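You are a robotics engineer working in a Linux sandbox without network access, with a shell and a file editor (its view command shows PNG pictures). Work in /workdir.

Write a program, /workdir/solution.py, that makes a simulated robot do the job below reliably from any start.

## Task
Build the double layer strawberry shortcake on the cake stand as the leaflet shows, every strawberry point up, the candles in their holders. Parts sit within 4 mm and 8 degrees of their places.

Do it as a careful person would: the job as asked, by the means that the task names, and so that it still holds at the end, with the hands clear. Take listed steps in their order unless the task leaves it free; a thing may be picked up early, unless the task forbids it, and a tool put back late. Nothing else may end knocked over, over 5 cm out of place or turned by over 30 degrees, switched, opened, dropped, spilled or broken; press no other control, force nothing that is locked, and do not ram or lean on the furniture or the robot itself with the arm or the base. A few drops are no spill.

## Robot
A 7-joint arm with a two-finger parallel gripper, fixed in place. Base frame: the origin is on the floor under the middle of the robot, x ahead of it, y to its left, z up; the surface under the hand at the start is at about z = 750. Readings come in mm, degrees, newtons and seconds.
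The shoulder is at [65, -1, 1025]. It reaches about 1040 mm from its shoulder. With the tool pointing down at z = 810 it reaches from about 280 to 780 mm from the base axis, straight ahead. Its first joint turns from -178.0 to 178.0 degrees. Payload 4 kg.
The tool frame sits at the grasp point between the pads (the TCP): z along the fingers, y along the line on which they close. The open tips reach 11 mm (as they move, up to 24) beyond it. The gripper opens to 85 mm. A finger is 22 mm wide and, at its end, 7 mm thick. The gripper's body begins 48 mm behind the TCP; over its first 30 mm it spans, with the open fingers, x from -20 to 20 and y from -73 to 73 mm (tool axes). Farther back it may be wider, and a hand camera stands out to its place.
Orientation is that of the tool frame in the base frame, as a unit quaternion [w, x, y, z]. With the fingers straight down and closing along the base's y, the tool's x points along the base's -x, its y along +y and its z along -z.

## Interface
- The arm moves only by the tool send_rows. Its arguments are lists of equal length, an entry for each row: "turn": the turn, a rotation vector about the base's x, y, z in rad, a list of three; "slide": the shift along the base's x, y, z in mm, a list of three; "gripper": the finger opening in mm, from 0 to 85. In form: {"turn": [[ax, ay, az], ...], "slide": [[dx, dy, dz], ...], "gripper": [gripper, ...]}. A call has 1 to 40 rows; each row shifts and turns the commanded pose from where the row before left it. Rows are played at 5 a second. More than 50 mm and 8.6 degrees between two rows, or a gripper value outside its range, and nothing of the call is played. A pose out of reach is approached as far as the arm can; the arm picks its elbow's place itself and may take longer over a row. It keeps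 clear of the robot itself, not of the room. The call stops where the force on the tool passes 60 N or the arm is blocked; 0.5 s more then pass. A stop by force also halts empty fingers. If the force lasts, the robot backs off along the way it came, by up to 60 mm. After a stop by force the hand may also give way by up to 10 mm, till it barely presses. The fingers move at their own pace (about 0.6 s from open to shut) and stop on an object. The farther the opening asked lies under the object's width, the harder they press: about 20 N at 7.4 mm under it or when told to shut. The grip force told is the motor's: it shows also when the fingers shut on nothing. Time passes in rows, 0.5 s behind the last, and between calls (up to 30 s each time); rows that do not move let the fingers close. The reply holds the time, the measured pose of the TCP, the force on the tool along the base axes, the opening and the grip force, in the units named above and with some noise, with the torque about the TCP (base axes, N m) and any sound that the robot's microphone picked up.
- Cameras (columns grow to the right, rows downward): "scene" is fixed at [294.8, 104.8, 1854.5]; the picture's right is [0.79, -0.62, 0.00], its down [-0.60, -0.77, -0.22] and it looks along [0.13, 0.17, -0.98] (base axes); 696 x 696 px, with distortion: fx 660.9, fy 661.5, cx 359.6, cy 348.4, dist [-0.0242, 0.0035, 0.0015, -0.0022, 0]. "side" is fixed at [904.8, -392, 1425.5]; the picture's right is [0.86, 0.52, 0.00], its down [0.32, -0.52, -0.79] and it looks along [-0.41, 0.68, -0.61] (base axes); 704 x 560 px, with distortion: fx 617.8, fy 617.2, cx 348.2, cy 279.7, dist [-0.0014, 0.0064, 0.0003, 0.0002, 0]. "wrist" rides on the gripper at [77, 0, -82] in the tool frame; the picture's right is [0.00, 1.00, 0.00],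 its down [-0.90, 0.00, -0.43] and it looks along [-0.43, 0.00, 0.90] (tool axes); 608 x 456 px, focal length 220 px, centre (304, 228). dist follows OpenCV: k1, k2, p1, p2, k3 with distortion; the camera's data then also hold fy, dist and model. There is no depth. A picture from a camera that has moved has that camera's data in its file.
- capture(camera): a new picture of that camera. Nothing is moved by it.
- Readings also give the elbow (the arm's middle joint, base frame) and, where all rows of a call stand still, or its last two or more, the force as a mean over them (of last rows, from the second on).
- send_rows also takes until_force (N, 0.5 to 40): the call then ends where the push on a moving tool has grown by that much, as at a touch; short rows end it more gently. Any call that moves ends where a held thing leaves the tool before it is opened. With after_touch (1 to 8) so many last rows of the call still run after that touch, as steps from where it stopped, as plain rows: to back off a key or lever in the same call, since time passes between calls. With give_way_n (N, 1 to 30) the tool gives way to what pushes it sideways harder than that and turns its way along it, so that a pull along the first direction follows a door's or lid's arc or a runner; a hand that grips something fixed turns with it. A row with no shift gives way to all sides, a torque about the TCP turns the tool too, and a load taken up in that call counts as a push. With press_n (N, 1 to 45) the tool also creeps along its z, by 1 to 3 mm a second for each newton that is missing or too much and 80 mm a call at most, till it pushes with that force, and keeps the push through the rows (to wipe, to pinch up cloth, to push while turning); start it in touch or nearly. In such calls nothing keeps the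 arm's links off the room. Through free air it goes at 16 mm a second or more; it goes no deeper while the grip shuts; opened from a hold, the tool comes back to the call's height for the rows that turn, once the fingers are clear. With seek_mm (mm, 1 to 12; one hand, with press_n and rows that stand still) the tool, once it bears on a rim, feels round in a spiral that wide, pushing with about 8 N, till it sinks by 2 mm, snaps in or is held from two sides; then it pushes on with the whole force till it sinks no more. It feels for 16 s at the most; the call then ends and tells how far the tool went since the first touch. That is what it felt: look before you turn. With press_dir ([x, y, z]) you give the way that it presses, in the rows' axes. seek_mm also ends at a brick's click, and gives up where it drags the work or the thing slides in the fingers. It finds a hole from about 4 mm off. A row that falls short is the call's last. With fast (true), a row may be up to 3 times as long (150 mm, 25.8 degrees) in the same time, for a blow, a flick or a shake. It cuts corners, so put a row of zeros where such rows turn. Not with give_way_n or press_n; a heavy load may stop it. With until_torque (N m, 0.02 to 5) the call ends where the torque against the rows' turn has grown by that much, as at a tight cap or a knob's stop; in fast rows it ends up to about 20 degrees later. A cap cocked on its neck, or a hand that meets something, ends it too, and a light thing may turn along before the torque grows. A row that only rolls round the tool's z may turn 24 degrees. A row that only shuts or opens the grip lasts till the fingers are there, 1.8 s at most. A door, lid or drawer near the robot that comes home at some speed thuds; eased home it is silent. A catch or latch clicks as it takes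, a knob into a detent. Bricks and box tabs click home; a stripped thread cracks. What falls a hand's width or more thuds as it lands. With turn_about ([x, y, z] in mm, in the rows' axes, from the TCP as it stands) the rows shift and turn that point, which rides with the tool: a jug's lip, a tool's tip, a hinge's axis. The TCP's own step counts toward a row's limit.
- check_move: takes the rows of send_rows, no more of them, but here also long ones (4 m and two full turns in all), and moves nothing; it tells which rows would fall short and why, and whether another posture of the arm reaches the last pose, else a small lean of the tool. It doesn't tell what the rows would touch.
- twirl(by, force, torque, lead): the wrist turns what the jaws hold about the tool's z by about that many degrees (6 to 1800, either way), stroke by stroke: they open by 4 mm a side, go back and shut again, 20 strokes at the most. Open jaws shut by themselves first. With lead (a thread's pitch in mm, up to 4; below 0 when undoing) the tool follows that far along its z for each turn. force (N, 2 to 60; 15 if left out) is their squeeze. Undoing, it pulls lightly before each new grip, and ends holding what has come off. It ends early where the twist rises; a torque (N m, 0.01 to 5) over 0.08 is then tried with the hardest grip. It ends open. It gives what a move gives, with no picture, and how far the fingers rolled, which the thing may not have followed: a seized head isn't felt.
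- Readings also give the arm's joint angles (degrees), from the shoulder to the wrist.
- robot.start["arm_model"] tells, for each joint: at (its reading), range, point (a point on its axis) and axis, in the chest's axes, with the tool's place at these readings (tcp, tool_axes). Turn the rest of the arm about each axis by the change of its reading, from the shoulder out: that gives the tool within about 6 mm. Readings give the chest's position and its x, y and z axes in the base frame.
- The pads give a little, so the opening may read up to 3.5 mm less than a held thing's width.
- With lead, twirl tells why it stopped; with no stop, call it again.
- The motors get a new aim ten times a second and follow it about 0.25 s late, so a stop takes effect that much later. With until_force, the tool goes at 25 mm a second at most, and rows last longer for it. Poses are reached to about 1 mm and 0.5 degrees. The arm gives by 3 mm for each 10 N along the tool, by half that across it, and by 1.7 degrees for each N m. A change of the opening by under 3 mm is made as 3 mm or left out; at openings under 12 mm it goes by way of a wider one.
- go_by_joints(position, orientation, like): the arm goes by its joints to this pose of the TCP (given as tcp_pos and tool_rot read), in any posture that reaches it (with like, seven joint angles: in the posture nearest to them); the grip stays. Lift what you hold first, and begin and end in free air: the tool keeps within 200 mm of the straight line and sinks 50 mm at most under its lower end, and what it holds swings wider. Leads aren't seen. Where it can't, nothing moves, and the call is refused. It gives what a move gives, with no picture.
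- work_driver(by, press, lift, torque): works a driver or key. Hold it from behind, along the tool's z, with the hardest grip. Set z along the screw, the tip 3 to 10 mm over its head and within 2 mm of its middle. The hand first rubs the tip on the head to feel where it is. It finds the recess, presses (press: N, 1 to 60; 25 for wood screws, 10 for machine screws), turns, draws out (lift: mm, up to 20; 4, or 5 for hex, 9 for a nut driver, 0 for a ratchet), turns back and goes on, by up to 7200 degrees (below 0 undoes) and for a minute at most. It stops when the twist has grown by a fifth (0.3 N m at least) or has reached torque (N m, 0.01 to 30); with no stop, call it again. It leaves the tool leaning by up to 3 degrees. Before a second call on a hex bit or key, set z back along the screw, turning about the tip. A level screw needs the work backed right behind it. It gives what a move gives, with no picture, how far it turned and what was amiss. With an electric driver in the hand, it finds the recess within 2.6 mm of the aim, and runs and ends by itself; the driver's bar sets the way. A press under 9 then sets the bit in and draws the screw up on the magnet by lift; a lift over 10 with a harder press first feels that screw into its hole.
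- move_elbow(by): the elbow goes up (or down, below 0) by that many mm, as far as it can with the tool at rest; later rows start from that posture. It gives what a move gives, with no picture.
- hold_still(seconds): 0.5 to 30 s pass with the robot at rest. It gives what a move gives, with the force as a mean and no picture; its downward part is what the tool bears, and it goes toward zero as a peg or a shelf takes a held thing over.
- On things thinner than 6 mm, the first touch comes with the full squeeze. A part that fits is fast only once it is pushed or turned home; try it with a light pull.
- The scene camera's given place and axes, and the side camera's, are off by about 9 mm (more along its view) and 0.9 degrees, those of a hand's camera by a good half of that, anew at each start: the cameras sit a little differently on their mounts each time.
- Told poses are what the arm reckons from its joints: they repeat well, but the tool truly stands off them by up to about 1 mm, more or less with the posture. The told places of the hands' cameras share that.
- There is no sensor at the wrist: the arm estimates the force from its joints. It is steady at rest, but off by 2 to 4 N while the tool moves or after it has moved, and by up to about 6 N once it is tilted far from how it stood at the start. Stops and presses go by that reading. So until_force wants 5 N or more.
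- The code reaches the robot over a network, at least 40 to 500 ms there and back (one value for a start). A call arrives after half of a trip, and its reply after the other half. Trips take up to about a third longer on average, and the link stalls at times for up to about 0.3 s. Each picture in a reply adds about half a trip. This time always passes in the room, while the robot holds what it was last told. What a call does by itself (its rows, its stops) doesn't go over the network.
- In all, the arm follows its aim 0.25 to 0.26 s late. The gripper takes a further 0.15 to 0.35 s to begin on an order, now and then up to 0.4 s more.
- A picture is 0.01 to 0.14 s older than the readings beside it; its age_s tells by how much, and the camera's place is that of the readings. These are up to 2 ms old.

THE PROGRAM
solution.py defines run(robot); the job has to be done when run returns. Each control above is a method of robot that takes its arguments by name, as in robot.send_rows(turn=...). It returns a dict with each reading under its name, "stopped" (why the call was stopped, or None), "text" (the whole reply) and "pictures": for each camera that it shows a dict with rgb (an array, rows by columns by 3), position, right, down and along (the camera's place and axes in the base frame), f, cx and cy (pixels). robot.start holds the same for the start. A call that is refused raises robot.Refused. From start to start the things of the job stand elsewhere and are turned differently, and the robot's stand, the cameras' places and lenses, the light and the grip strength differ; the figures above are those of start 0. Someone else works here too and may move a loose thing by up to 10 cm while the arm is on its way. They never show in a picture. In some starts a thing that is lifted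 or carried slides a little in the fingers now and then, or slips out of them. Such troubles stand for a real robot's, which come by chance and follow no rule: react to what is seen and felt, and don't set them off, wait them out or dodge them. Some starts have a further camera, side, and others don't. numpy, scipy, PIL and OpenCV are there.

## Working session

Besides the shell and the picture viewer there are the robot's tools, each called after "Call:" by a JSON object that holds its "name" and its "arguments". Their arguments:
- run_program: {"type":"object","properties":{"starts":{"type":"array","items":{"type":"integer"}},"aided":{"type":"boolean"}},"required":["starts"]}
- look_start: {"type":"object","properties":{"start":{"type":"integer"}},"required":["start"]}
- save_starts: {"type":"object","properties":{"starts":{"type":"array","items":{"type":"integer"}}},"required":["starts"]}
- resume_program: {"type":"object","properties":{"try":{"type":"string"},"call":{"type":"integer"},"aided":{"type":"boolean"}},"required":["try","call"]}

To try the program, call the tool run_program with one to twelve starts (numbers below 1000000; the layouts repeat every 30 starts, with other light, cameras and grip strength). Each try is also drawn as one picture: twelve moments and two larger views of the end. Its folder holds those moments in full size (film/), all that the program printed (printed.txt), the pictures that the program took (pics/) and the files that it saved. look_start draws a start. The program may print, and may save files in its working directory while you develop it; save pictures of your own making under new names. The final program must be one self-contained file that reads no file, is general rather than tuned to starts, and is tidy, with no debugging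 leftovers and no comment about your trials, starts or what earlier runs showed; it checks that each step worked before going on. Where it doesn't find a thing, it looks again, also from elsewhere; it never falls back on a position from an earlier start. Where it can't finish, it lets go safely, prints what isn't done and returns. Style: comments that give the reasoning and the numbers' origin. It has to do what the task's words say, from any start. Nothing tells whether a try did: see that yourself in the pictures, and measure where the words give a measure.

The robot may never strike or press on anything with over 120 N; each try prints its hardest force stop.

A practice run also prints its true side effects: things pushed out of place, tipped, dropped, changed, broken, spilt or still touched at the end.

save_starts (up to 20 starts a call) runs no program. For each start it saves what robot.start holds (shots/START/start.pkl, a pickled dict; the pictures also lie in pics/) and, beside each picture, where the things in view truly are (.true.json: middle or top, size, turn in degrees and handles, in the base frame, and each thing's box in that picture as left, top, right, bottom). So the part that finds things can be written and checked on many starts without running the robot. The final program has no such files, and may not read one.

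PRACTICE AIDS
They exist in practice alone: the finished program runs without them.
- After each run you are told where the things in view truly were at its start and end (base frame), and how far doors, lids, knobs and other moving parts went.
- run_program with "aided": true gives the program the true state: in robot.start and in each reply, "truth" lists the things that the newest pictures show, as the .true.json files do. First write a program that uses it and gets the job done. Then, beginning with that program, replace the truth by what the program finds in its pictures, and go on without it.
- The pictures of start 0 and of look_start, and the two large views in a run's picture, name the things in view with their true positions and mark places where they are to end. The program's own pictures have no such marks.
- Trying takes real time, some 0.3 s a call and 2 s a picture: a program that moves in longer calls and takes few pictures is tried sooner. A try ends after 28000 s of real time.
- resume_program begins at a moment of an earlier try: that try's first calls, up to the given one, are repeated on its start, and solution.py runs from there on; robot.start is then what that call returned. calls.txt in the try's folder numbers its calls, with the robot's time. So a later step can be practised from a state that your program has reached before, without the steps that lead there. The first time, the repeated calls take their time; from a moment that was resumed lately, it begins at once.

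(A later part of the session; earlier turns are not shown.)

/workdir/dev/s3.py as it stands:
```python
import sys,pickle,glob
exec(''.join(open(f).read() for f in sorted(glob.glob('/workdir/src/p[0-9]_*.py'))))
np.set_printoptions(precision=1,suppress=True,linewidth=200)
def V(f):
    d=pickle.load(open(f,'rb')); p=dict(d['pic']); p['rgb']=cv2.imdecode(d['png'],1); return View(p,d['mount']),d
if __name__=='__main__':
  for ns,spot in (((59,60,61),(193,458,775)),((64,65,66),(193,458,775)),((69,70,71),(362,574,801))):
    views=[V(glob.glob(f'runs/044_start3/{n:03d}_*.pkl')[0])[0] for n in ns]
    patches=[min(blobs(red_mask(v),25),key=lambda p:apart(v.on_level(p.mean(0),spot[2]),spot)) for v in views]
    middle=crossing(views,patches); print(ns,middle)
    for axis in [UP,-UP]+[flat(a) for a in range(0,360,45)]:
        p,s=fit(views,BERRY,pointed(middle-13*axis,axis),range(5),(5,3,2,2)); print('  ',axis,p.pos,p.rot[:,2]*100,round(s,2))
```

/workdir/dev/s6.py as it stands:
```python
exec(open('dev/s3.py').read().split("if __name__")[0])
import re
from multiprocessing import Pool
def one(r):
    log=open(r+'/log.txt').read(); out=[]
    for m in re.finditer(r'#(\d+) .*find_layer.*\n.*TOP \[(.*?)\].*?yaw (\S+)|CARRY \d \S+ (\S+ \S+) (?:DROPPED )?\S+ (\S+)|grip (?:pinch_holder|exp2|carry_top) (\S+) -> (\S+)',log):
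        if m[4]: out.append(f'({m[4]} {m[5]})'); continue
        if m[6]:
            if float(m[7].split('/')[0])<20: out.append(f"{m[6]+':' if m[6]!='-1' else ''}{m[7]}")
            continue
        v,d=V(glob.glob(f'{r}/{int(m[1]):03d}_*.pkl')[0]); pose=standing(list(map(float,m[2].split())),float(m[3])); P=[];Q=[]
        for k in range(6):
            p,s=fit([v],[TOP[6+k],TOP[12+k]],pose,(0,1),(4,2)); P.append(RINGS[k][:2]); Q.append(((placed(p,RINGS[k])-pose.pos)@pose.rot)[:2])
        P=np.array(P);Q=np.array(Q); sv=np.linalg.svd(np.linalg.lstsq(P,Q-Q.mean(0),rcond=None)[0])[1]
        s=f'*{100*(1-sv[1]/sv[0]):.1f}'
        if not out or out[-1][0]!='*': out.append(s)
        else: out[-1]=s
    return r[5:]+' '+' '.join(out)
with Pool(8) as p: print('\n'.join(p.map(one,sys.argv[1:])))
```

Call:
{"name": "run_program", "arguments": {"starts": [30,32,33,40,43,46,48,49,36,71,65,75], "aided": true}}

```text
start 30: the program ran to its end; ended at 898 s after 522 calls; force stops 0; side effects: none; picture: runs/066_start30/film.png
truly, at the start (base frame, mm): cake stand middle [547.0, 365.0, 777.0], turned -45.0 degrees; bottom sponge layer middle [363.0, 584.0, 825.0], turned -35.0 degrees; top sponge layer middle [767.0, 181.0, 816.0], turned -35.0 degrees; hulled strawberry middle [298.0, 349.0, 777.0], turned -45.0 degrees; hulled strawberry middle [319.0, 421.0, 777.0], turned 2.0 degrees; hulled strawberry middle [244.0, 397.0, 777.0], turned 49.0 degrees; hulled strawberry middle [268.0, 471.0, 777.0], turned 96.0 degrees; hulled strawberry middle [197.0, 451.0, 777.0], turned 143.0 degrees; hulled strawberry middle [212.0, 518.0, 777.0], turned -170.0 degrees; hulled strawberry middle [148.0, 504.0, 777.0], turned -123.0 degrees;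 hulled strawberry middle [530.0, 114.0, 777.0], turned -76.0 degrees; hulled strawberry middle [600.0, 133.0, 777.0], turned -29.0 degrees; hulled strawberry middle [585.0, 67.0, 777.0], turned 18.0 degrees; hulled strawberry middle [650.0, 81.0, 777.0], turned 65.0 degrees; hulled strawberry middle [633.0, 14.0, 777.0], turned 112.0 degrees; hulled strawberry middle [705.0, 34.0, 777.0], turned 159.0 degrees
truly, at the end (base frame, mm): cake stand middle [548.0, 365.0, 777.0], turned -45.0 degrees; bottom sponge layer middle [549.0, 366.0, 821.0], turned -45.0 degrees; top sponge layer middle [547.0, 366.0, 883.0], turned -45.0 degrees; hulled strawberry middle [548.0, 289.0, 840.0], turned -67.0 degrees; hulled strawberry middle [493.0, 312.0, 840.0], turned -18.0 degrees; hulled strawberry middle [472.0, 366.0, 840.0], turned 28.0 degrees; hulled strawberry middle [494.0, 420.0, 840.0], turned 81.0 degrees; hulled strawberry middle [548.0, 441.0, 840.0], turned 115.0 degrees; hulled strawberry middle [602.0, 419.0, 840.0], turned 157.0 degrees; hulled strawberry middle [623.0, 366.0, 840.0], turned -166.0 degrees; hulled strawberry middle [601.0, 312.0, 840.0], turned -61.0 degrees; hulled strawberry middle [499.0, 414.0, 911.0], turned -2.0 degrees; hulled strawberry middle [616.0, 385.0, 911.0], turned 43.0 degrees; hulled strawberry middle [528.0, 298.0, 911.0], turned 87.0 degrees; hulled strawberry middle [567.0, 434.0, 911.0], turned 149.0 degrees; hulled strawberry middle [479.0, 346.0, 911.0], turned -167.0 degrees
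The cake is built.

start 32: the program ran to its end; ended at 774 s after 418 calls; force stops 0; side effects: none; picture: runs/066_start32/film.png
truly, at the start (base frame, mm): cake stand middle [532.0, 380.0, 777.0], turned -44.0 degrees; bottom sponge layer middle [346.0, 597.0, 825.0], turned -34.0 degrees; top sponge layer middle [753.0, 198.0, 816.0], turned -34.0 degrees; hulled strawberry middle [282.0, 361.0, 777.0], turned -44.0 degrees; hulled strawberry middle [303.0, 433.0, 777.0], turned 3.0 degrees; hulled strawberry middle [228.0, 408.0, 777.0], turned 50.0 degrees; hulled strawberry middle [251.0, 483.0, 777.0], turned 97.0 degrees; hulled strawberry middle [180.0, 462.0, 777.0], turned 144.0 degrees; hulled strawberry middle [196.0, 529.0, 777.0], turned -169.0 degrees; hulled strawberry middle [131.0, 515.0, 777.0], turned -122.0 degrees; hulled strawberry middle [517.0, 129.0, 777.0], turned -75.0 degrees; hulled strawberry middle [587.0, 148.0, 777.0], turned -28.0 degrees; hulled strawberry middle [572.0, 82.0, 777.0], turned 19.0 degrees; hulled strawberry middle [637.0, 97.0, 777.0], turned 66.0 degrees; hulled strawberry middle [621.0, 30.0, 777.0], turned 113.0 degrees; hulled strawberry middle [693.0, 51.0, 777.0], turned 160.0 degrees
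truly, at the end (base frame, mm): cake stand middle [532.0, 380.0, 777.0], turned -44.0 degrees; bottom sponge layer middle [532.0, 380.0, 821.0], turned -45.0 degrees; top sponge layer middle [532.0, 380.0, 883.0], turned -45.0 degrees; hulled strawberry middle [533.0, 304.0, 840.0], turned -67.0 degrees; hulled strawberry middle [479.0, 326.0, 840.0], turned -19.0 degrees; hulled strawberry middle [456.0, 379.0, 840.0], turned 28.0 degrees; hulled strawberry middle [478.0, 432.0, 840.0], turned 76.0 degrees; hulled strawberry middle [531.0, 455.0, 840.0], turned 116.0 degrees; hulled strawberry middle [586.0, 433.0, 840.0], turned 158.0 degrees; hulled strawberry middle [607.0, 380.0, 840.0], turned -165.0 degrees; hulled strawberry middle [586.0, 326.0, 840.0], turned -60.0 degrees; hulled strawberry middle [481.0, 431.0, 911.0], turned 1.0 degrees; hulled strawberry middle [601.0, 399.0, 911.0], turned 44.0 degrees; hulled strawberry middle [513.0, 310.0, 911.0], turned 89.0 degrees; hulled strawberry middle [550.0, 449.0, 911.0], turned 150.0 degrees; hulled strawberry middle [462.0, 362.0, 911.0], turned -167.0 degrees
The cake is built.

start 33: the program ran to its end; ended at 853 s after 445 calls; force stops 0; side effects: none; picture: runs/066_start33/film.png
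truly, at the start (base frame, mm): cake stand middle [547.0, 365.0, 777.0], turned -45.0 degrees; bottom sponge layer middle [363.0, 584.0, 825.0], turned -35.0 degrees; top sponge layer middle [767.0, 181.0, 816.0], turned -35.0 degrees; hulled strawberry middle [298.0, 349.0, 777.0], turned -45.0 degrees; hulled strawberry middle [319.0, 421.0, 777.0], turned 2.0 degrees; hulled strawberry middle [244.0, 397.0, 777.0], turned 49.0 degrees; hulled strawberry middle [268.0, 471.0, 777.0], turned 96.0 degrees; hulled strawberry middle [197.0, 451.0, 777.0], turned 143.0 degrees; hulled strawberry middle [212.0, 518.0, 777.0], turned -170.0 degrees; hulled strawberry middle [148.0, 504.0, 777.0], turned -123.0 degrees; hulled strawberry middle [530.0, 114.0, 777.0], turned -76.0 degrees; hulled strawberry middle [600.0, 133.0, 777.0], turned -29.0 degrees; hulled strawberry middle [585.0, 67.0, 777.0], turned 18.0 degrees; hulled strawberry middle [650.0, 81.0, 777.0], turned 65.0 degrees; hulled strawberry middle [633.0, 14.0, 777.0], turned 112.0 degrees; hulled strawberry middle [705.0, 34.0, 777.0], turned 159.0 degrees
truly, at the end (base frame, mm): cake stand middle [547.0, 365.0, 777.0], turned -45.0 degrees; bottom sponge layer middle [549.0, 366.0, 821.0], turned -45.0 degrees; top sponge layer middle [549.0, 366.0, 883.0], turned -45.0 degrees; hulled strawberry middle [550.0, 290.0, 840.0], turned -67.0 degrees; hulled strawberry middle [497.0, 312.0, 840.0], turned -18.0 degrees; hulled strawberry middle [475.0, 366.0, 840.0], turned 28.0 degrees; hulled strawberry middle [497.0, 420.0, 840.0], turned 76.0 degrees; hulled strawberry middle [551.0, 442.0, 840.0], turned 113.0 degrees; hulled strawberry middle [605.0, 419.0, 840.0], turned 156.0 degrees;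 hulled strawberry middle [626.0, 366.0, 840.0], turned -166.0 degrees; hulled strawberry middle [603.0, 312.0, 840.0], turned -60.0 degrees; hulled strawberry middle [498.0, 417.0, 911.0], turned 0.0 degrees; hulled strawberry middle [619.0, 385.0, 911.0], turned 42.0 degrees; hulled strawberry middle [531.0, 297.0, 911.0], turned 88.0 degrees; hulled strawberry middle [568.0, 435.0, 911.0], turned 149.0 degrees; hulled strawberry middle [480.0, 346.0, 911.0], turned -169.0 degrees
The cake is built.

start 40: the program ran to its end; ended at 583 s after 263 calls; force stops 0; side effects: none; picture: runs/066_start40/film.png
truly, at the start (base frame, mm): cake stand middle [556.0, 353.0, 777.0], turned -45.0 degrees; bottom sponge layer middle [372.0, 572.0, 825.0], turned -35.0 degrees; top sponge layer middle [775.0, 170.0, 816.0], turned -35.0 degrees; hulled strawberry middle [306.0, 337.0, 777.0], turned -45.0 degrees; hulled strawberry middle [327.0, 409.0, 777.0], turned 2.0 degrees; hulled strawberry middle [252.0, 385.0, 777.0], turned 49.0 degrees; hulled strawberry middle [276.0, 459.0, 777.0], turned 96.0 degrees; hulled strawberry middle [205.0, 439.0, 777.0], turned 143.0 degrees; hulled strawberry middle [221.0, 506.0, 777.0], turned -170.0 degrees; hulled strawberry middle [156.0, 492.0, 777.0], turned -123.0 degrees; hulled strawberry middle [539.0, 103.0, 777.0], turned -76.0 degrees; hulled strawberry middle [609.0, 122.0, 777.0], turned -29.0 degrees; hulled strawberry middle [594.0, 56.0, 777.0], turned 18.0 degrees; hulled strawberry middle [659.0, 70.0, 777.0], turned 65.0 degrees; hulled strawberry middle [643.0, 3.0, 777.0], turned 112.0 degrees; hulled strawberry middle [714.0, 23.0, 777.0], turned 159.0 degrees
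truly, at the end (base frame, mm): cake stand middle [556.0, 353.0, 777.0], turned -45.0 degrees; bottom sponge layer middle [553.0, 348.0, 818.0], turned -45.0 degrees; top sponge layer middle [775.0, 170.0, 816.0], turned -35.0 degrees; hulled strawberry middle [306.0, 336.0, 777.0], turned -45.0 degrees; hulled strawberry middle [509.0, 296.0, 830.0], turned 105.0 degrees; hulled strawberry middle [478.0, 349.0, 833.0], turned 29.0 degrees; hulled strawberry middle [500.0, 402.0, 833.0], turned 77.0 degrees; hulled strawberry middle [553.0, 427.0, 833.0], turned 116.0 degrees; hulled strawberry middle [608.0, 404.0, 833.0], turned 157.0 degrees; hulled strawberry middle [629.0, 351.0, 833.0], turned -166.0 degrees; hulled strawberry middle [539.0, 102.0, 777.0], turned -76.0 degrees; hulled strawberry middle [609.0, 122.0, 777.0], turned -29.0 degrees; hulled strawberry middle [594.0, 55.0, 777.0], turned 18.0 degrees; hulled strawberry middle [659.0, 70.0, 777.0], turned 65.0 degrees; hulled strawberry middle [643.0, 2.0, 777.0], turned 112.0 degrees; hulled strawberry middle [714.0, 23.0, 777.0], turned 159.0 degrees
Stopped, as a place is out of reach. Not done: the eight lower berries, the top layer, the six upper berries, the candles, the last check

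start 43: the program ran to its end; ended at 971 s after 474 calls; force stops 0; side effects: none; picture: runs/066_start43/film.png
truly, at the start (base frame, mm): cake stand middle [547.0, 365.0, 777.0], turned -45.0 degrees; bottom sponge layer middle [363.0, 584.0, 825.0], turned -35.0 degrees; top sponge layer middle [767.0, 181.0, 816.0], turned -35.0 degrees; hulled strawberry middle [298.0, 349.0, 777.0], turned -45.0 degrees; hulled strawberry middle [319.0, 421.0, 777.0], turned 2.0 degrees; hulled strawberry middle [244.0, 397.0, 777.0], turned 49.0 degrees; hulled strawberry middle [268.0, 471.0, 777.0], turned 96.0 degrees; hulled strawberry middle [197.0, 451.0, 777.0], turned 143.0 degrees; hulled strawberry middle [212.0, 518.0, 777.0], turned -170.0 degrees; hulled strawberry middle [148.0, 504.0, 777.0], turned -123.0 degrees; hulled strawberry middle [530.0, 114.0, 777.0], turned -76.0 degrees; hulled strawberry middle [600.0, 133.0, 777.0], turned -29.0 degrees; hulled strawberry middle [585.0, 67.0, 777.0], turned 18.0 degrees; hulled strawberry middle [650.0, 81.0, 777.0], turned 65.0 degrees; hulled strawberry middle [633.0, 14.0, 777.0], turned 112.0 degrees; hulled strawberry middle [705.0, 34.0, 777.0], turned 159.0 degrees
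truly, at the end (base frame, mm): cake stand middle [547.0, 365.0, 777.0], turned -45.0 degrees; bottom sponge layer middle [547.0, 364.0, 821.0], turned -45.0 degrees; top sponge layer middle [546.0, 364.0, 883.0], turned -45.0 degrees; hulled strawberry middle [545.0, 288.0, 840.0], turned -68.0 degrees; hulled strawberry middle [492.0, 310.0, 840.0], turned -19.0 degrees; hulled strawberry middle [470.0, 364.0, 840.0], turned 28.0 degrees; hulled strawberry middle [492.0, 417.0, 840.0], turned 76.0 degrees; hulled strawberry middle [546.0, 440.0, 840.0], turned 115.0 degrees; hulled strawberry middle [600.0, 418.0, 840.0], turned 157.0 degrees; hulled strawberry middle [621.0, 364.0, 840.0], turned -163.0 degrees; hulled strawberry middle [599.0, 310.0, 840.0], turned -60.0 degrees; hulled strawberry middle [497.0, 414.0, 911.0], turned 0.0 degrees; hulled strawberry middle [615.0, 383.0, 911.0], turned 43.0 degrees; hulled strawberry middle [526.0, 295.0, 911.0], turned 88.0 degrees; hulled strawberry middle [566.0, 433.0, 911.0], turned 150.0 degrees; hulled strawberry middle [478.0, 345.0, 911.0], turned -168.0 degrees
The cake is built.

start 46: the program ran to its end; ended at 834 s after 426 calls; force stops 0; side effects: none; picture: runs/066_start46/film.png
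truly, at the start (base frame, mm): cake stand middle [547.0, 365.0, 777.0], turned -45.0 degrees; bottom sponge layer middle [363.0, 584.0, 825.0], turned -35.0 degrees; top sponge layer middle [767.0, 181.0, 816.0], turned -35.0 degrees; hulled strawberry middle [298.0, 349.0, 777.0], turned -45.0 degrees; hulled strawberry middle [319.0, 421.0, 777.0], turned 2.0 degrees; hulled strawberry middle [244.0, 397.0, 777.0], turned 49.0 degrees; hulled strawberry middle [268.0, 471.0, 777.0], turned 96.0 degrees; hulled strawberry middle [197.0, 451.0, 777.0], turned 143.0 degrees; hulled strawberry middle [212.0, 518.0, 777.0], turned -170.0 degrees; hulled strawberry middle [148.0, 504.0, 777.0], turned -123.0 degrees; hulled strawberry middle [530.0, 114.0, 777.0], turned -76.0 degrees; hulled strawberry middle [600.0, 133.0, 777.0], turned -29.0 degrees; hulled strawberry middle [585.0, 67.0, 777.0], turned 18.0 degrees; hulled strawberry middle [650.0, 81.0, 777.0], turned 65.0 degrees; hulled strawberry middle [633.0, 14.0, 777.0], turned 112.0 degrees; hulled strawberry middle [705.0, 34.0, 777.0], turned 159.0 degrees
truly, at the end (base frame, mm): cake stand middle [547.0, 365.0, 777.0], turned -45.0 degrees; bottom sponge layer middle [547.0, 365.0, 821.0], turned -45.0 degrees; top sponge layer middle [547.0, 366.0, 883.0], turned -45.0 degrees; hulled strawberry middle [546.0, 289.0, 840.0], turned -67.0 degrees; hulled strawberry middle [494.0, 312.0, 840.0], turned -19.0 degrees; hulled strawberry middle [471.0, 365.0, 840.0], turned 28.0 degrees; hulled strawberry middle [494.0, 419.0, 840.0], turned 76.0 degrees; hulled strawberry middle [547.0, 441.0, 840.0], turned 116.0 degrees; hulled strawberry middle [602.0, 418.0, 840.0], turned 139.0 degrees;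 hulled strawberry middle [622.0, 364.0, 840.0], turned -166.0 degrees; hulled strawberry middle [600.0, 310.0, 840.0], turned -60.0 degrees; hulled strawberry middle [496.0, 417.0, 911.0], turned -1.0 degrees; hulled strawberry middle [617.0, 384.0, 911.0], turned 43.0 degrees; hulled strawberry middle [528.0, 296.0, 911.0], turned 88.0 degrees; hulled strawberry middle [566.0, 436.0, 911.0], turned 149.0 degrees; hulled strawberry middle [478.0, 347.0, 911.0], turned -168.0 degrees
The cake is built.

start 48: the program ran to its end; ended at 824 s after 459 calls; force stops 0; side effects: none; picture: runs/066_start48/film.png
truly, at the start (base frame, mm): cake stand middle [547.0, 365.0, 777.0], turned -45.0 degrees; bottom sponge layer middle [363.0, 584.0, 825.0], turned -35.0 degrees; top sponge layer middle [767.0, 181.0, 816.0], turned -35.0 degrees; hulled strawberry middle [298.0, 349.0, 777.0], turned -45.0 degrees; hulled strawberry middle [319.0, 421.0, 777.0], turned 2.0 degrees; hulled strawberry middle [244.0, 397.0, 777.0], turned 49.0 degrees; hulled strawberry middle [268.0, 471.0, 777.0], turned 96.0 degrees; hulled strawberry middle [197.0, 451.0, 777.0], turned 143.0 degrees; hulled strawberry middle [212.0, 518.0, 777.0], turned -170.0 degrees; hulled strawberry middle [148.0, 504.0, 777.0], turned -123.0 degrees; hulled strawberry middle [530.0, 114.0, 777.0], turned -76.0 degrees; hulled strawberry middle [600.0, 133.0, 777.0], turned -29.0 degrees; hulled strawberry middle [585.0, 67.0, 777.0], turned 18.0 degrees; hulled strawberry middle [650.0, 81.0, 777.0], turned 65.0 degrees; hulled strawberry middle [633.0, 14.0, 777.0], turned 112.0 degrees; hulled strawberry middle [705.0, 34.0, 777.0], turned 159.0 degrees
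truly, at the end (base frame, mm): cake stand middle [547.0, 365.0, 777.0], turned -45.0 degrees; bottom sponge layer middle [547.0, 365.0, 821.0], turned -45.0 degrees; top sponge layer middle [548.0, 366.0, 883.0], turned -45.0 degrees; hulled strawberry middle [548.0, 290.0, 840.0], turned -68.0 degrees; hulled strawberry middle [494.0, 311.0, 840.0], turned -19.0 degrees; hulled strawberry middle [471.0, 366.0, 840.0], turned 28.0 degrees; hulled strawberry middle [493.0, 419.0, 840.0], turned 76.0 degrees; hulled strawberry middle [547.0, 441.0, 840.0], turned 115.0 degrees; hulled strawberry middle [601.0, 419.0, 840.0], turned 157.0 degrees; hulled strawberry middle [624.0, 366.0, 840.0], turned -165.0 degrees; hulled strawberry middle [601.0, 312.0, 840.0], turned -60.0 degrees; hulled strawberry middle [498.0, 418.0, 911.0], turned 0.0 degrees; hulled strawberry middle [617.0, 385.0, 911.0], turned 43.0 degrees; hulled strawberry middle [529.0, 296.0, 911.0], turned 89.0 degrees; hulled strawberry middle [566.0, 435.0, 911.0], turned 150.0 degrees; hulled strawberry middle [478.0, 347.0, 911.0], turned -168.0 degrees
The cake is built.

start 49: the program ran to its end; ended at 987 s after 485 calls; force stops 0; side effects: none; picture: runs/066_start49/film.png
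truly, at the start (base frame, mm): cake stand middle [547.0, 365.0, 777.0], turned -45.0 degrees; bottom sponge layer middle [363.0, 584.0, 825.0], turned -35.0 degrees; top sponge layer middle [767.0, 181.0, 816.0], turned -35.0 degrees; hulled strawberry middle [298.0, 349.0, 777.0], turned -45.0 degrees; hulled strawberry middle [319.0, 421.0, 777.0], turned 2.0 degrees; hulled strawberry middle [244.0, 397.0, 777.0], turned 49.0 degrees; hulled strawberry middle [268.0, 471.0, 777.0], turned 96.0 degrees; hulled strawberry middle [197.0, 451.0, 777.0], turned 143.0 degrees; hulled strawberry middle [212.0, 518.0, 777.0], turned -170.0 degrees; hulled strawberry middle [148.0, 504.0, 777.0], turned -123.0 degrees; hulled strawberry middle [530.0, 114.0, 777.0], turned -76.0 degrees; hulled strawberry middle [600.0, 133.0, 777.0], turned -29.0 degrees; hulled strawberry middle [585.0, 67.0, 777.0], turned 18.0 degrees; hulled strawberry middle [650.0, 81.0, 777.0], turned 65.0 degrees; hulled strawberry middle [633.0, 14.0, 777.0], turned 112.0 degrees; hulled strawberry middle [705.0, 34.0, 777.0], turned 159.0 degrees
truly, at the end (base frame, mm): cake stand middle [594.0, 343.0, 777.0], turned -46.0 degrees; bottom sponge layer middle [595.0, 343.0, 821.0], turned -45.0 degrees; top sponge layer middle [593.0, 343.0, 883.0], turned -45.0 degrees; hulled strawberry middle [595.0, 266.0, 840.0], turned -72.0 degrees; hulled strawberry middle [542.0, 289.0, 840.0], turned -23.0 degrees; hulled strawberry middle [518.0, 342.0, 840.0], turned 25.0 degrees; hulled strawberry middle [540.0, 396.0, 840.0], turned 72.0 degrees; hulled strawberry middle [594.0, 419.0, 840.0], turned 111.0 degrees; hulled strawberry middle [648.0, 396.0, 840.0], turned 153.0 degrees;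 hulled strawberry middle [671.0, 343.0, 840.0], turned -169.0 degrees; hulled strawberry middle [648.0, 291.0, 840.0], turned -63.0 degrees; hulled strawberry middle [543.0, 393.0, 911.0], turned -5.0 degrees; hulled strawberry middle [662.0, 362.0, 911.0], turned -71.0 degrees; hulled strawberry middle [574.0, 274.0, 911.0], turned 84.0 degrees; hulled strawberry middle [612.0, 412.0, 911.0], turned 147.0 degrees; hulled strawberry middle [524.0, 323.0, 911.0], turned -173.0 degrees
The cake is built.

start 36: the program ran to its end; ended at 776 s after 436 calls; force stops 0; side effects: none; picture: runs/066_start36/film.png
truly, at the start (base frame, mm): cake stand middle [547.0, 365.0, 777.0], turned -45.0 degrees; bottom sponge layer middle [363.0, 584.0, 825.0], turned -35.0 degrees; top sponge layer middle [767.0, 181.0, 816.0], turned -35.0 degrees; hulled strawberry middle [298.0, 349.0, 777.0], turned -45.0 degrees; hulled strawberry middle [319.0, 421.0, 777.0], turned 2.0 degrees; hulled strawberry middle [244.0, 397.0, 777.0], turned 49.0 degrees; hulled strawberry middle [268.0, 471.0, 777.0], turned 96.0 degrees; hulled strawberry middle [197.0, 451.0, 777.0], turned 143.0 degrees; hulled strawberry middle [212.0, 518.0, 777.0], turned -170.0 degrees; hulled strawberry middle [148.0, 504.0, 777.0], turned -123.0 degrees; hulled strawberry middle [530.0, 114.0, 777.0], turned -76.0 degrees; hulled strawberry middle [600.0, 133.0, 777.0], turned -29.0 degrees; hulled strawberry middle [585.0, 67.0, 777.0], turned 18.0 degrees; hulled strawberry middle [650.0, 81.0, 777.0], turned 65.0 degrees; hulled strawberry middle [633.0, 14.0, 777.0], turned 112.0 degrees; hulled strawberry middle [705.0, 34.0, 777.0], turned 159.0 degrees
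truly, at the end (base frame, mm): cake stand middle [547.0, 365.0, 777.0], turned -45.0 degrees; bottom sponge layer middle [548.0, 366.0, 821.0], turned -45.0 degrees; top sponge layer middle [547.0, 365.0, 883.0], turned -45.0 degrees; hulled strawberry middle [549.0, 289.0, 840.0], turned -67.0 degrees; hulled strawberry middle [494.0, 312.0, 840.0], turned -19.0 degrees; hulled strawberry middle [471.0, 366.0, 840.0], turned 29.0 degrees; hulled strawberry middle [494.0, 419.0, 840.0], turned 76.0 degrees; hulled strawberry middle [548.0, 440.0, 840.0], turned 114.0 degrees; hulled strawberry middle [602.0, 419.0, 840.0], turned 157.0 degrees; hulled strawberry middle [625.0, 364.0, 840.0], turned -166.0 degrees; hulled strawberry middle [601.0, 311.0, 840.0], turned -61.0 degrees; hulled strawberry middle [496.0, 414.0, 911.0], turned 0.0 degrees; hulled strawberry middle [616.0, 385.0, 911.0], turned 44.0 degrees; hulled strawberry middle [529.0, 296.0, 911.0], turned 88.0 degrees; hulled strawberry middle [565.0, 434.0, 911.0], turned 149.0 degrees; hulled strawberry middle [478.0, 345.0, 911.0], turned -168.0 degrees
The cake is built.

start 71: the program ran to its end; ended at 775 s after 435 calls; force stops 0; side effects: none; picture: runs/066_start71/film.png
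truly, at the start (base frame, mm): cake stand middle [547.0, 365.0, 777.0], turned -45.0 degrees; bottom sponge layer middle [363.0, 584.0, 825.0], turned -35.0 degrees; top sponge layer middle [767.0, 181.0, 816.0], turned -35.0 degrees; hulled strawberry middle [298.0, 349.0, 777.0], turned -45.0 degrees; hulled strawberry middle [319.0, 421.0, 777.0], turned 2.0 degrees; hulled strawberry middle [244.0, 397.0, 777.0], turned 49.0 degrees; hulled strawberry middle [268.0, 471.0, 777.0], turned 96.0 degrees; hulled strawberry middle [197.0, 451.0, 777.0], turned 143.0 degrees; hulled strawberry middle [212.0, 518.0, 777.0], turned -170.0 degrees; hulled strawberry middle [148.0, 504.0, 777.0], turned -123.0 degrees; hulled strawberry middle [530.0, 114.0, 777.0], turned -76.0 degrees; hulled strawberry middle [600.0, 133.0, 777.0], turned -29.0 degrees; hulled strawberry middle [585.0, 67.0, 777.0], turned 18.0 degrees; hulled strawberry middle [650.0, 81.0, 777.0], turned 65.0 degrees; hulled strawberry middle [633.0, 14.0, 777.0], turned 112.0 degrees; hulled strawberry middle [705.0, 34.0, 777.0], turned 159.0 degrees
truly, at the end (base frame, mm): cake stand middle [547.0, 365.0, 777.0], turned -45.0 degrees; bottom sponge layer middle [548.0, 365.0, 821.0], turned -45.0 degrees; top sponge layer middle [547.0, 365.0, 883.0], turned -46.0 degrees; hulled strawberry middle [548.0, 289.0, 840.0], turned -67.0 degrees; hulled strawberry middle [494.0, 311.0, 840.0], turned -18.0 degrees; hulled strawberry middle [473.0, 365.0, 840.0], turned 29.0 degrees; hulled strawberry middle [494.0, 418.0, 840.0], turned 76.0 degrees; hulled strawberry middle [548.0, 441.0, 840.0], turned 115.0 degrees; hulled strawberry middle [603.0, 419.0, 840.0], turned 156.0 degrees;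 hulled strawberry middle [624.0, 364.0, 840.0], turned -166.0 degrees; hulled strawberry middle [602.0, 312.0, 840.0], turned -60.0 degrees; hulled strawberry middle [496.0, 416.0, 911.0], turned 0.0 degrees; hulled strawberry middle [617.0, 383.0, 911.0], turned 44.0 degrees; hulled strawberry middle [527.0, 295.0, 911.0], turned 88.0 degrees; hulled strawberry middle [566.0, 434.0, 911.0], turned 149.0 degrees; hulled strawberry middle [478.0, 347.0, 911.0], turned -168.0 degrees
The cake is built.

start 65: the program ran to its end; ended at 778 s after 427 calls; force stops 0; side effects: none; picture: runs/066_start65/film.png
truly, at the start (base frame, mm): cake stand middle [539.0, 379.0, 777.0], turned -45.0 degrees; bottom sponge layer middle [355.0, 598.0, 825.0], turned -35.0 degrees; top sponge layer middle [758.0, 195.0, 816.0], turned -35.0 degrees; hulled strawberry middle [289.0, 363.0, 777.0], turned -45.0 degrees; hulled strawberry middle [311.0, 435.0, 777.0], turned 2.0 degrees; hulled strawberry middle [236.0, 411.0, 777.0], turned 49.0 degrees; hulled strawberry middle [259.0, 485.0, 777.0], turned 96.0 degrees; hulled strawberry middle [188.0, 465.0, 777.0], turned 143.0 degrees; hulled strawberry middle [204.0, 532.0, 777.0], turned -170.0 degrees; hulled strawberry middle [139.0, 518.0, 777.0], turned -123.0 degrees; hulled strawberry middle [521.0, 128.0, 777.0], turned -76.0 degrees; hulled strawberry middle [591.0, 147.0, 777.0], turned -29.0 degrees; hulled strawberry middle [576.0, 81.0, 777.0], turned 18.0 degrees; hulled strawberry middle [641.0, 95.0, 777.0], turned 65.0 degrees; hulled strawberry middle [625.0, 28.0, 777.0], turned 112.0 degrees; hulled strawberry middle [696.0, 48.0, 777.0], turned 159.0 degrees
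truly, at the end (base frame, mm): cake stand middle [539.0, 379.0, 777.0], turned -45.0 degrees; bottom sponge layer middle [539.0, 379.0, 821.0], turned -45.0 degrees; top sponge layer middle [540.0, 379.0, 883.0], turned -45.0 degrees; hulled strawberry middle [539.0, 303.0, 840.0], turned -67.0 degrees; hulled strawberry middle [485.0, 327.0, 840.0], turned -19.0 degrees; hulled strawberry middle [463.0, 379.0, 840.0], turned 28.0 degrees; hulled strawberry middle [486.0, 432.0, 840.0], turned 76.0 degrees; hulled strawberry middle [539.0, 454.0, 840.0], turned 115.0 degrees; hulled strawberry middle [593.0, 432.0, 840.0], turned 157.0 degrees; hulled strawberry middle [616.0, 379.0, 840.0], turned -166.0 degrees; hulled strawberry middle [591.0, 325.0, 840.0], turned -61.0 degrees; hulled strawberry middle [489.0, 430.0, 911.0], turned -1.0 degrees; hulled strawberry middle [609.0, 397.0, 911.0], turned 44.0 degrees; hulled strawberry middle [521.0, 310.0, 911.0], turned 88.0 degrees; hulled strawberry middle [559.0, 448.0, 911.0], turned 150.0 degrees; hulled strawberry middle [471.0, 361.0, 911.0], turned -167.0 degrees
The cake is built.

start 75: the program ran to its end; ended at 770 s after 416 calls; force stops 0; side effects: none; picture: runs/066_start75/film.png
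truly, at the start (base frame, mm): cake stand middle [541.0, 374.0, 777.0], turned -46.0 degrees; bottom sponge layer middle [361.0, 596.0, 825.0], turned -36.0 degrees; top sponge layer middle [758.0, 186.0, 816.0], turned -36.0 degrees; hulled strawberry middle [291.0, 361.0, 777.0], turned -46.0 degrees; hulled strawberry middle [314.0, 433.0, 777.0], turned 1.0 degrees; hulled strawberry middle [238.0, 410.0, 777.0], turned 48.0 degrees; hulled strawberry middle [263.0, 484.0, 777.0], turned 95.0 degrees; hulled strawberry middle [192.0, 465.0, 777.0], turned 142.0 degrees; hulled strawberry middle [209.0, 532.0, 777.0], turned -171.0 degrees; hulled strawberry middle [144.0, 519.0, 777.0], turned -124.0 degrees; hulled strawberry middle [520.0, 123.0, 777.0], turned -77.0 degrees; hulled strawberry middle [590.0, 141.0, 777.0], turned -30.0 degrees; hulled strawberry middle [574.0, 75.0, 777.0], turned 17.0 degrees; hulled strawberry middle [639.0, 88.0, 777.0], turned 64.0 degrees; hulled strawberry middle [622.0, 21.0, 777.0], turned 111.0 degrees; hulled strawberry middle [693.0, 41.0, 777.0], turned 158.0 degrees
truly, at the end (base frame, mm): cake stand middle [541.0, 374.0, 777.0], turned -46.0 degrees; bottom sponge layer middle [542.0, 374.0, 821.0], turned -46.0 degrees; top sponge layer middle [542.0, 373.0, 883.0], turned -46.0 degrees; hulled strawberry middle [540.0, 298.0, 840.0], turned -69.0 degrees; hulled strawberry middle [487.0, 320.0, 840.0], turned -19.0 degrees; hulled strawberry middle [465.0, 376.0, 840.0], turned 27.0 degrees; hulled strawberry middle [489.0, 428.0, 840.0], turned 75.0 degrees; hulled strawberry middle [544.0, 450.0, 840.0], turned 113.0 degrees; hulled strawberry middle [596.0, 426.0, 840.0], turned 156.0 degrees;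 hulled strawberry middle [618.0, 371.0, 840.0], turned -166.0 degrees; hulled strawberry middle [594.0, 319.0, 840.0], turned -61.0 degrees; hulled strawberry middle [492.0, 424.0, 911.0], turned 0.0 degrees; hulled strawberry middle [612.0, 389.0, 911.0], turned 42.0 degrees; hulled strawberry middle [521.0, 303.0, 911.0], turned 88.0 degrees; hulled strawberry middle [563.0, 442.0, 911.0], turned 149.0 degrees; hulled strawberry middle [471.0, 356.0, 911.0], turned -169.0 degrees
The cake is built.
```

```bash
cd /workdir; python dev/score.py runs/066_* 2>&1 | cut -c1-200; python dev/s6.py runs/066_*; sed -n '/> place_bottom/,$p' runs/066_start40/log.txt | grep -v 'grip take\|lead' | cut -c1-190 | head -70
```

```text
066_start30 bot (array([1., 1.]), 0.0) top (array([-1.,  1.]), 0.0, 0) str ['34.5'] nudges 4 raise 2 stop 2
    before 0.8 0.0 0.4 1.0 0.8 1.0 0.4 1.0 | after 1.0 1.4 0.4 0.0 1.3 1.0 1.5 0.0 | upper - 2.1 0.7 2.7/1 0.7 2.9/1
066_start32 bot (array([0., 0.]), -1.0) top (array([0., 0.]), -1.0, 0) str ['23.5'] nudges 4 raise 0 stop 1
    before 1.4 1.7 2.1 1.0 0.9 1.2 0.4 1.3 | after 1.4 1.7 2.1 1.0 1.0 0.3 0.7 0.3 | upper - 0.9 1.0 1.3 2.0 1.6
066_start33 bot (array([2., 1.]), 0.0) top (array([2., 1.]), 0.0, 0) str ['22.8'] nudges 5 raise 0 stop 1
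    before 2.4 3.2 4.3 4.1 2.8 3.2 3.8 3.0 | after 2.4 3.2 4.3 4.1 3.9 4.1 3.8 3.2 | upper - 2.8 2.4 2.2 2.6 3.1
066_start36 bot (array([1., 1.]), 0.0) top (array([0., 0.]), 0.0, 0) str ['21.7'] nudges 5 raise 0 stop 1
    before 0.8 1.4 1.5 1.4 0.8 1.0 0.8 2.0 | after 0.4 2.2 1.3 1.4 0.8 1.0 1.0 2.0 | upper - 1.5 0.8 1.9 1.5 0.8
066_start40 bot (array([-1., -1.]), 0.0) top (array([ 219., -183.]), 10.0, 0) str ['32.3'] nudges 8 raise 3 stop 1
    before - - - - - - - - | after - 0.0 0.8 1.0 1.0 0.0 7.7/115 - | upper - - - - - -
066_start43 bot (array([ 0., -1.]), 0.0) top (array([-1., -1.]), 0.0, 0) str ['26.4'] nudges 8 raise 1 stop 1
    before 3.6 2.2 1.9 1.4 2.9 2.2 2.6 2.8 | after 2.1 2.2 1.0 1.4 2.1 1.4 1.8 2.2 | upper - 1.7 1.6 2.1 1.5 2.4
066_start46 bot (array([0., 0.]), 0.0) top (array([0., 1.]), 0.0, 0) str ['23.1'] nudges 5 raise 1 stop 1
    before 1.5 1.4 0.8 0.0 0.4 1.4 0.4 1.4 | after 1.5 1.4 1.5 0.0 0.8 0.0 1.0 1.0 | upper - 0.6 1.5 1.1 0.8 0.7
066_start48 bot (array([0., 0.]), 0.0) top (array([1., 1.]), 0.0, 0) str ['35.1'] nudges 4 raise 0 stop 1
    before 0.8 1.0 0.8 1.0 0.4 1.0 0.4 1.4 | after 0.8 1.4 0.4 0.0 0.4 1.0 0.8 1.4 | upper - 1.4 0.6 2.8 0.8 0.8
066_start49 bot (array([1., 0.]), 1.0) top (array([-1.,  0.]), 1.0, 0) str ['29.2'] nudges 4 raise 1 stop 1
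    before 2.9 1.7 1.4 1.3 2.1 2.5 2.1 2.5 | after 2.9 1.7 0.7 1.3 2.1 2.3 2.9 2.5 | upper - 2.4 1.9 2.0 2.6 0.3
066_start65 bot (array([0., 0.]), 0.0) top (array([1., 0.]), 0.0, 0) str ['17.2'] nudges 6 raise 0 stop 1
    before 1.8 1.4 0.8 1.0 1.0 1.0 0.8 0.0 | after 1.8 1.0 0.8 1.0 1.0 0.0 1.8 0.0 | upper - 0.8 1.5 0.9 1.7 0.8
066_start71 bot (array([1., 0.]), 0.0) top (array([0., 0.]), -1.0, 0) str ['20.2'] nudges 5 raise 0 stop 1
    before 1.5 1.4 1.5 0.0 1.0 1.0 0.4 1.0 | after 1.5 1.4 2.3 1.0 1.0 2.0 0.8 1.0 | upper - 0.8 0.7 0.1 0.8 1.4
066_start75 bot (array([1., 0.]), 0.0) top (array([ 1., -1.]), 0.0, 0) str ['30.4'] nudges 4 raise 0 stop 1
    before 1.0 0.7 0.4 1.2 0.9 0.7 0.7 1.0 | after 0.4 2.0 0.9 1.7 1.0 0.7 1.4 0.3 | upper - 2.7 2.5 2.1 0.6 1.8
066_start30 *0.3 11.6:13.9/17.3 12.9/6.0 11.2:14.5/18.3 12.9/10.6 11.2/0.1 *3.0
066_start32 *0.1 11.4:14.4/12.3 13.2/8.7 *0.1
066_start33 *0.4 11.3:14.4/15.5 12.8/8.6 *0.2
066_start36 *0.1 11.3:14.3/16.5 12.9/7.5 *0.8
066_start40 *0.1
066_start43 *0.2 11.6:13.7/13.2 12.5/9.0 *1.7
066_start46 *0.2 11.4:14.7/9.9 13.6/6.6 *0.1
066_start48 *0.1 11.6:14.0/11.7 13.3/7.4 *0.2
066_start49 *0.2 11.6:12.7/8.8 12.3/7.7 *0.6
066_start65 *0.2 10.9:14.8/9.2 13.5/7.2 *0.1
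066_start71 *0.2 11.1:14.8/9.2 13.6/7.1 *0.1
066_start75 *0.4 11.6:13.5/19.4 12.9/7.3 *0.1
> place_bottom c27 t83
#12 c29 t89 draw_bottom [414.9, 504.8, 903.6] w40.3/0.0 F [1.3, 0.4, 1.3]
    fit approach BOTTOM [372.3 572.2 827.9] moved [ 0.9 -0.   0. ] yaw 9.9 tilt 0.0 share 0.40 | vs truth [ 0.3  0.2 -0.6] tilt 0 yaw -35.0
  grip draw_bottom 25.0 -> 25.6/1.0 Fz 1.7
  grip draw_bottom 22.0 -> 22.7/3.9 Fz 1.9
  grip draw_bottom 19.0 -> 20.0/8.5 Fz 2.0
  grip draw_bottom 40.0 -> 40.0/0.1 Fz 1.9
#13 c42 t137 find_stand [503.8, 319.9, 938.3] w84.8/0.0 F [2.2, 0.9, 1.0]
    fit find_stand STAND [555.5 353.  761.9] moved [4.7 4.5 0. ] yaw 0.0 tilt 0.0 share 0.84 | vs truth [-0.5  0.  -0.1] tilt 0
#14 c44 t140 find_layer [505.0, 319.0, 935.1] w84.8/0.2 F [1.2, 1.7, 2.2]
    fit find_layer BOTTOM [548.5 350.3 824.1] moved [0.  0.8 0. ] yaw 6.8 tilt 0.0 share 0.40 | vs truth [ 0.5  0.3 -0.4] tilt 0 yaw -38.0
> nudge c44 t140 [21.7 77.   0. ] [ 5.1 -1.4  0. ]
  = nudge [553.6 348.9 824.1] yaw 3.2 axis [  0.   0. 100.] [([548.0, 350.0, 821.0], -38.0, 0)]
> nudge c49 t154 [-75.5  26.5   0. ] [1.9 4.2 0. ]
  = nudge [555.5 353.  824.1] yaw 0.0 axis [  0.   0. 100.] [([548.0, 350.0, 821.0], -38.0, 0)]
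#15 c56 t173 find_layer [503.5, 320.4, 934.3] w85.1/0.1 F [1.7, 1.5, 0.8]
    fit find_layer BOTTOM [555.1 350.6 824.1] moved [-0.4  0.5  0. ] yaw 0.3 tilt 0.0 share 0.44 | vs truth [-0.9 -0.4 -0.4] tilt 0 yaw -44.0
> nudge c56 t173 [-30.2 -74.1   0. ] [0.5 2.4 0. ]
  = nudge [555.6 353.  824.1] yaw -0.0 axis [  0.   0. 100.] [([556.0, 351.0, 821.0], -44.0, 0)]
#16 c63 t190 find_layer [503.4, 320.3, 934.4] w85.1/0.0 F [1.6, 0.6, 0.3]
    fit find_layer BOTTOM [554.7 350.6 824.1] moved [-0.9  0.6  0. ] yaw 0.3 tilt 0.0 share 0.44 | vs truth [-1.3 -0.4 -0.4] tilt 0 yaw -45.0
> nudge c63 t190 [-30.2 -74.1   0. ] [0.7 2.5 0. ]
  = nudge [555.4 353.1 824.1] yaw 0.1 axis [  0.   0. 100.] [([556.0, 351.0, 821.0], -45.0, 0)]
#17 c70 t207 find_layer [503.3, 319.7, 935.3] w85.1/0.0 F [1.5, 0.8, -0.1]
    fit find_layer BOTTOM [554.6 350.6 824.1] moved [-0.9  0.6  0. ] yaw 0.3 tilt 0.0 share 0.44 | vs truth [-1.4 -0.4 -0.4] tilt 0 yaw -45.0
> nudge c70 t207 [-30.2 -74.1   0. ] [0.8 2.5 0. ]
  = nudge [555.3 353.1 824.1] yaw 0.2 axis [  0.   0. 100.] [([556.0, 351.0, 821.0], -45.0, 0)]
#18 c77 t224 find_layer [503.1, 319.7, 935.3] w85.1/0.0 F [0.6, 0.9, 1.0]
    fit find_layer BOTTOM [554.9 351.  824.1] moved [-0.5  0.9  0. ] yaw 0.2 tilt 0.0 share 0.44 | vs truth [-1.1  0.  -0.4] tilt 0 yaw -45.0
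> nudge c77 t224 [-30.3 -74.    0. ] [0.6 2.  0. ]
  = nudge [555.5 353.1 824.1] yaw 0.1 axis [  0.   0. 100.] [([556.0, 351.0, 821.0], -45.0, 0)]
#19 c84 t241 find_layer [503.5, 320.1, 935.0] w85.1/0.1 F [1.8, 0.1, -0.3]
    fit find_layer BOTTOM [557.4 352.6 824.1] moved [-1.1 -0.5  0. ] yaw 0.5 tilt 0.0 share 0.44 | vs truth [ 1.4  0.6 -0.4] tilt 0 yaw -45.0
> nudge c84 t241 [ 74.2 -30.    0. ] [-2.   0.3  0. ]
  = nudge [555.4 352.9 824.1] yaw 0.2 axis [  0.   0. 100.] [([556.0, 352.0, 821.0], -45.0, 0)]
#20 c91 t258 find_layer [503.3, 319.0, 934.5] w85.1/0.0 F [2.1, 0.8, 0.0]
    fit find_layer BOTTOM [557.3 352.3 824.1] moved [-1.2 -0.6  0. ] yaw 0.6 tilt 0.0 share 0.42 | vs truth [ 1.3  0.3 -0.4] tilt 0 yaw -45.0
> nudge c91 t258 [ 31.3 -73.6   0. ] [-1.5  0.9  0. ]
  = nudge [555.8 353.2 824.1] yaw -0.1 axis [  0.   0. 100.] [([556.0, 352.0, 821.0], -45.0, 0)]
#21 c98 t273 find_layer [503.6, 319.9, 935.4] w85.1/0.0 F [1.9, 0.0, -0.9]
    fit find_layer BOTTOM [556.1 352.6 824.1] moved [ 0.3 -0.5  0. ] yaw -0.1 tilt 0.0 share 0.42 | vs truth [ 1.1  0.6 -0.4] tilt 0 yaw -45.0
> fill c98 t273
> place_berry c98 t273
#22 c100 t280 pick_berry [155.6, 492.3, 852.2] w39.7/0.0 F [2.0, -0.6, 1.6]
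    fit pick_berry BERRY [155.9 491.9 761.9] moved [0.1 0.  0. ] yaw 0.0 tilt 0.0 share 0.88 | vs truth [-0.1 -0.1 -0.1] tilt 0
#23 c112 t302 place_berry [631.8, 352.8, 899.6] w27.2/1.2 F [0.1, 0.6, 0.6]
    fit approach BOTTOM [557.1 353.  824.1] moved [-2.   0.4  0. ] yaw 0.6 tilt 0.0 share 0.35 | vs truth [ 2.1  1.  -0.4] tilt 0 yaw -45.0
    fit place_berry BERRY [631.8 352.6 869.6] moved [0.5 0.3 0. ] yaw -43.6 tilt 0.1 share 0.71 | vs truth [-0.2 -0.4 -0.4] tilt 0
  grip place_berry 37.0 -> 36.8/0.0 Fz 2.0
#24 c120 t316 place_berry [632.4, 352.3, 899.7] w36.8/0.1 F [1.9, 1.2, 0.5]
    fit place_berry BERRY [632.1 351.8 824.1] moved [-0.1 -0.7  0. ] yaw 0.0 tilt 0.0 share 0.76 | vs truth [ 0.1 -0.2 -0.9] tilt 0
  = error 0.67
> fill c120 t316
> place_berry c120 t316
#25 c122 t322 pick_berry [220.6, 505.7, 852.6] w40.0/0.1 F [2.2, 0.1, 1.0]
    fit pick_berry BERRY [220.8 505.6 761.9] moved [ 0.2 -0.2  0. ] yaw 0.0 tilt 0.0 share 0.92 | vs truth [-0.2 -0.4 -0.1] tilt 0
#26 c131 t340 place_berry [610.4, 406.4, 899.6] w27.5/1.5 F [0.2, 0.9, 1.1]
    fit approach BOTTOM [557.3 352.4 824.1] moved [ 1.2 -0.3  0. ] yaw -0.9 tilt 0.0 share 0.34 | vs truth [ 2.3  0.4 -0.4] tilt 0 yaw -45.0
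    fit place_berry BERRY [610.2 406.4 869.1] moved [-0.4  0.7 -0. ] yaw -32.9 tilt 0.7 share 0.70 | vs truth [ 0.3  0.6 -0.9] tilt 1
  grip place_berry 37.0 -> 37.1/0.1 Fz 1.3
#27 c139 t353 place_berry [609.7, 406.9, 900.5] w37.1/0.0 F [0.4, 0.4, -0.7]
    fit place_berry BERRY [609.8 406.3 824.1] moved [-0.2  0.1  0. ] yaw 0.0 tilt 0.0 share 0.78 | vs truth [-0.2  0.3 -0.9] tilt 0
  = error 0.23
> fill c139 t353
> place_berry c139 t353
#28 c141 t359 pick_berry [205.2, 438.9, 853.4] w40.3/0.0 F [2.8, 0.9, 1.0]
    fit pick_berry BERRY [204.6 438.9 761.9] moved [-0.2  0.1  0. ] yaw 0.0 tilt 0.0 share 0.90 | vs truth [-0.4 -0.1 -0.1] tilt 0
#29 c150 t376 place_berry [557.2, 427.8, 900.7] w28.0/0.7 F [0.2, 0.7, 0.4]
    fit approach BOTTOM [556.3 352.3 824.1] moved [ 0.2 -0.3  0. ] yaw -0.7 tilt 0.0 share 0.29 | vs truth [ 1.3  0.3 -0.4] tilt 0 yaw -45.0
    fit place_berry BERRY [557.1 428.  869.6] moved [-0.  -0.3 -0. ] yaw -27.6 tilt 0.5 share 0.77 | vs truth [ 0.2 -0.  -0.4] tilt 0
```

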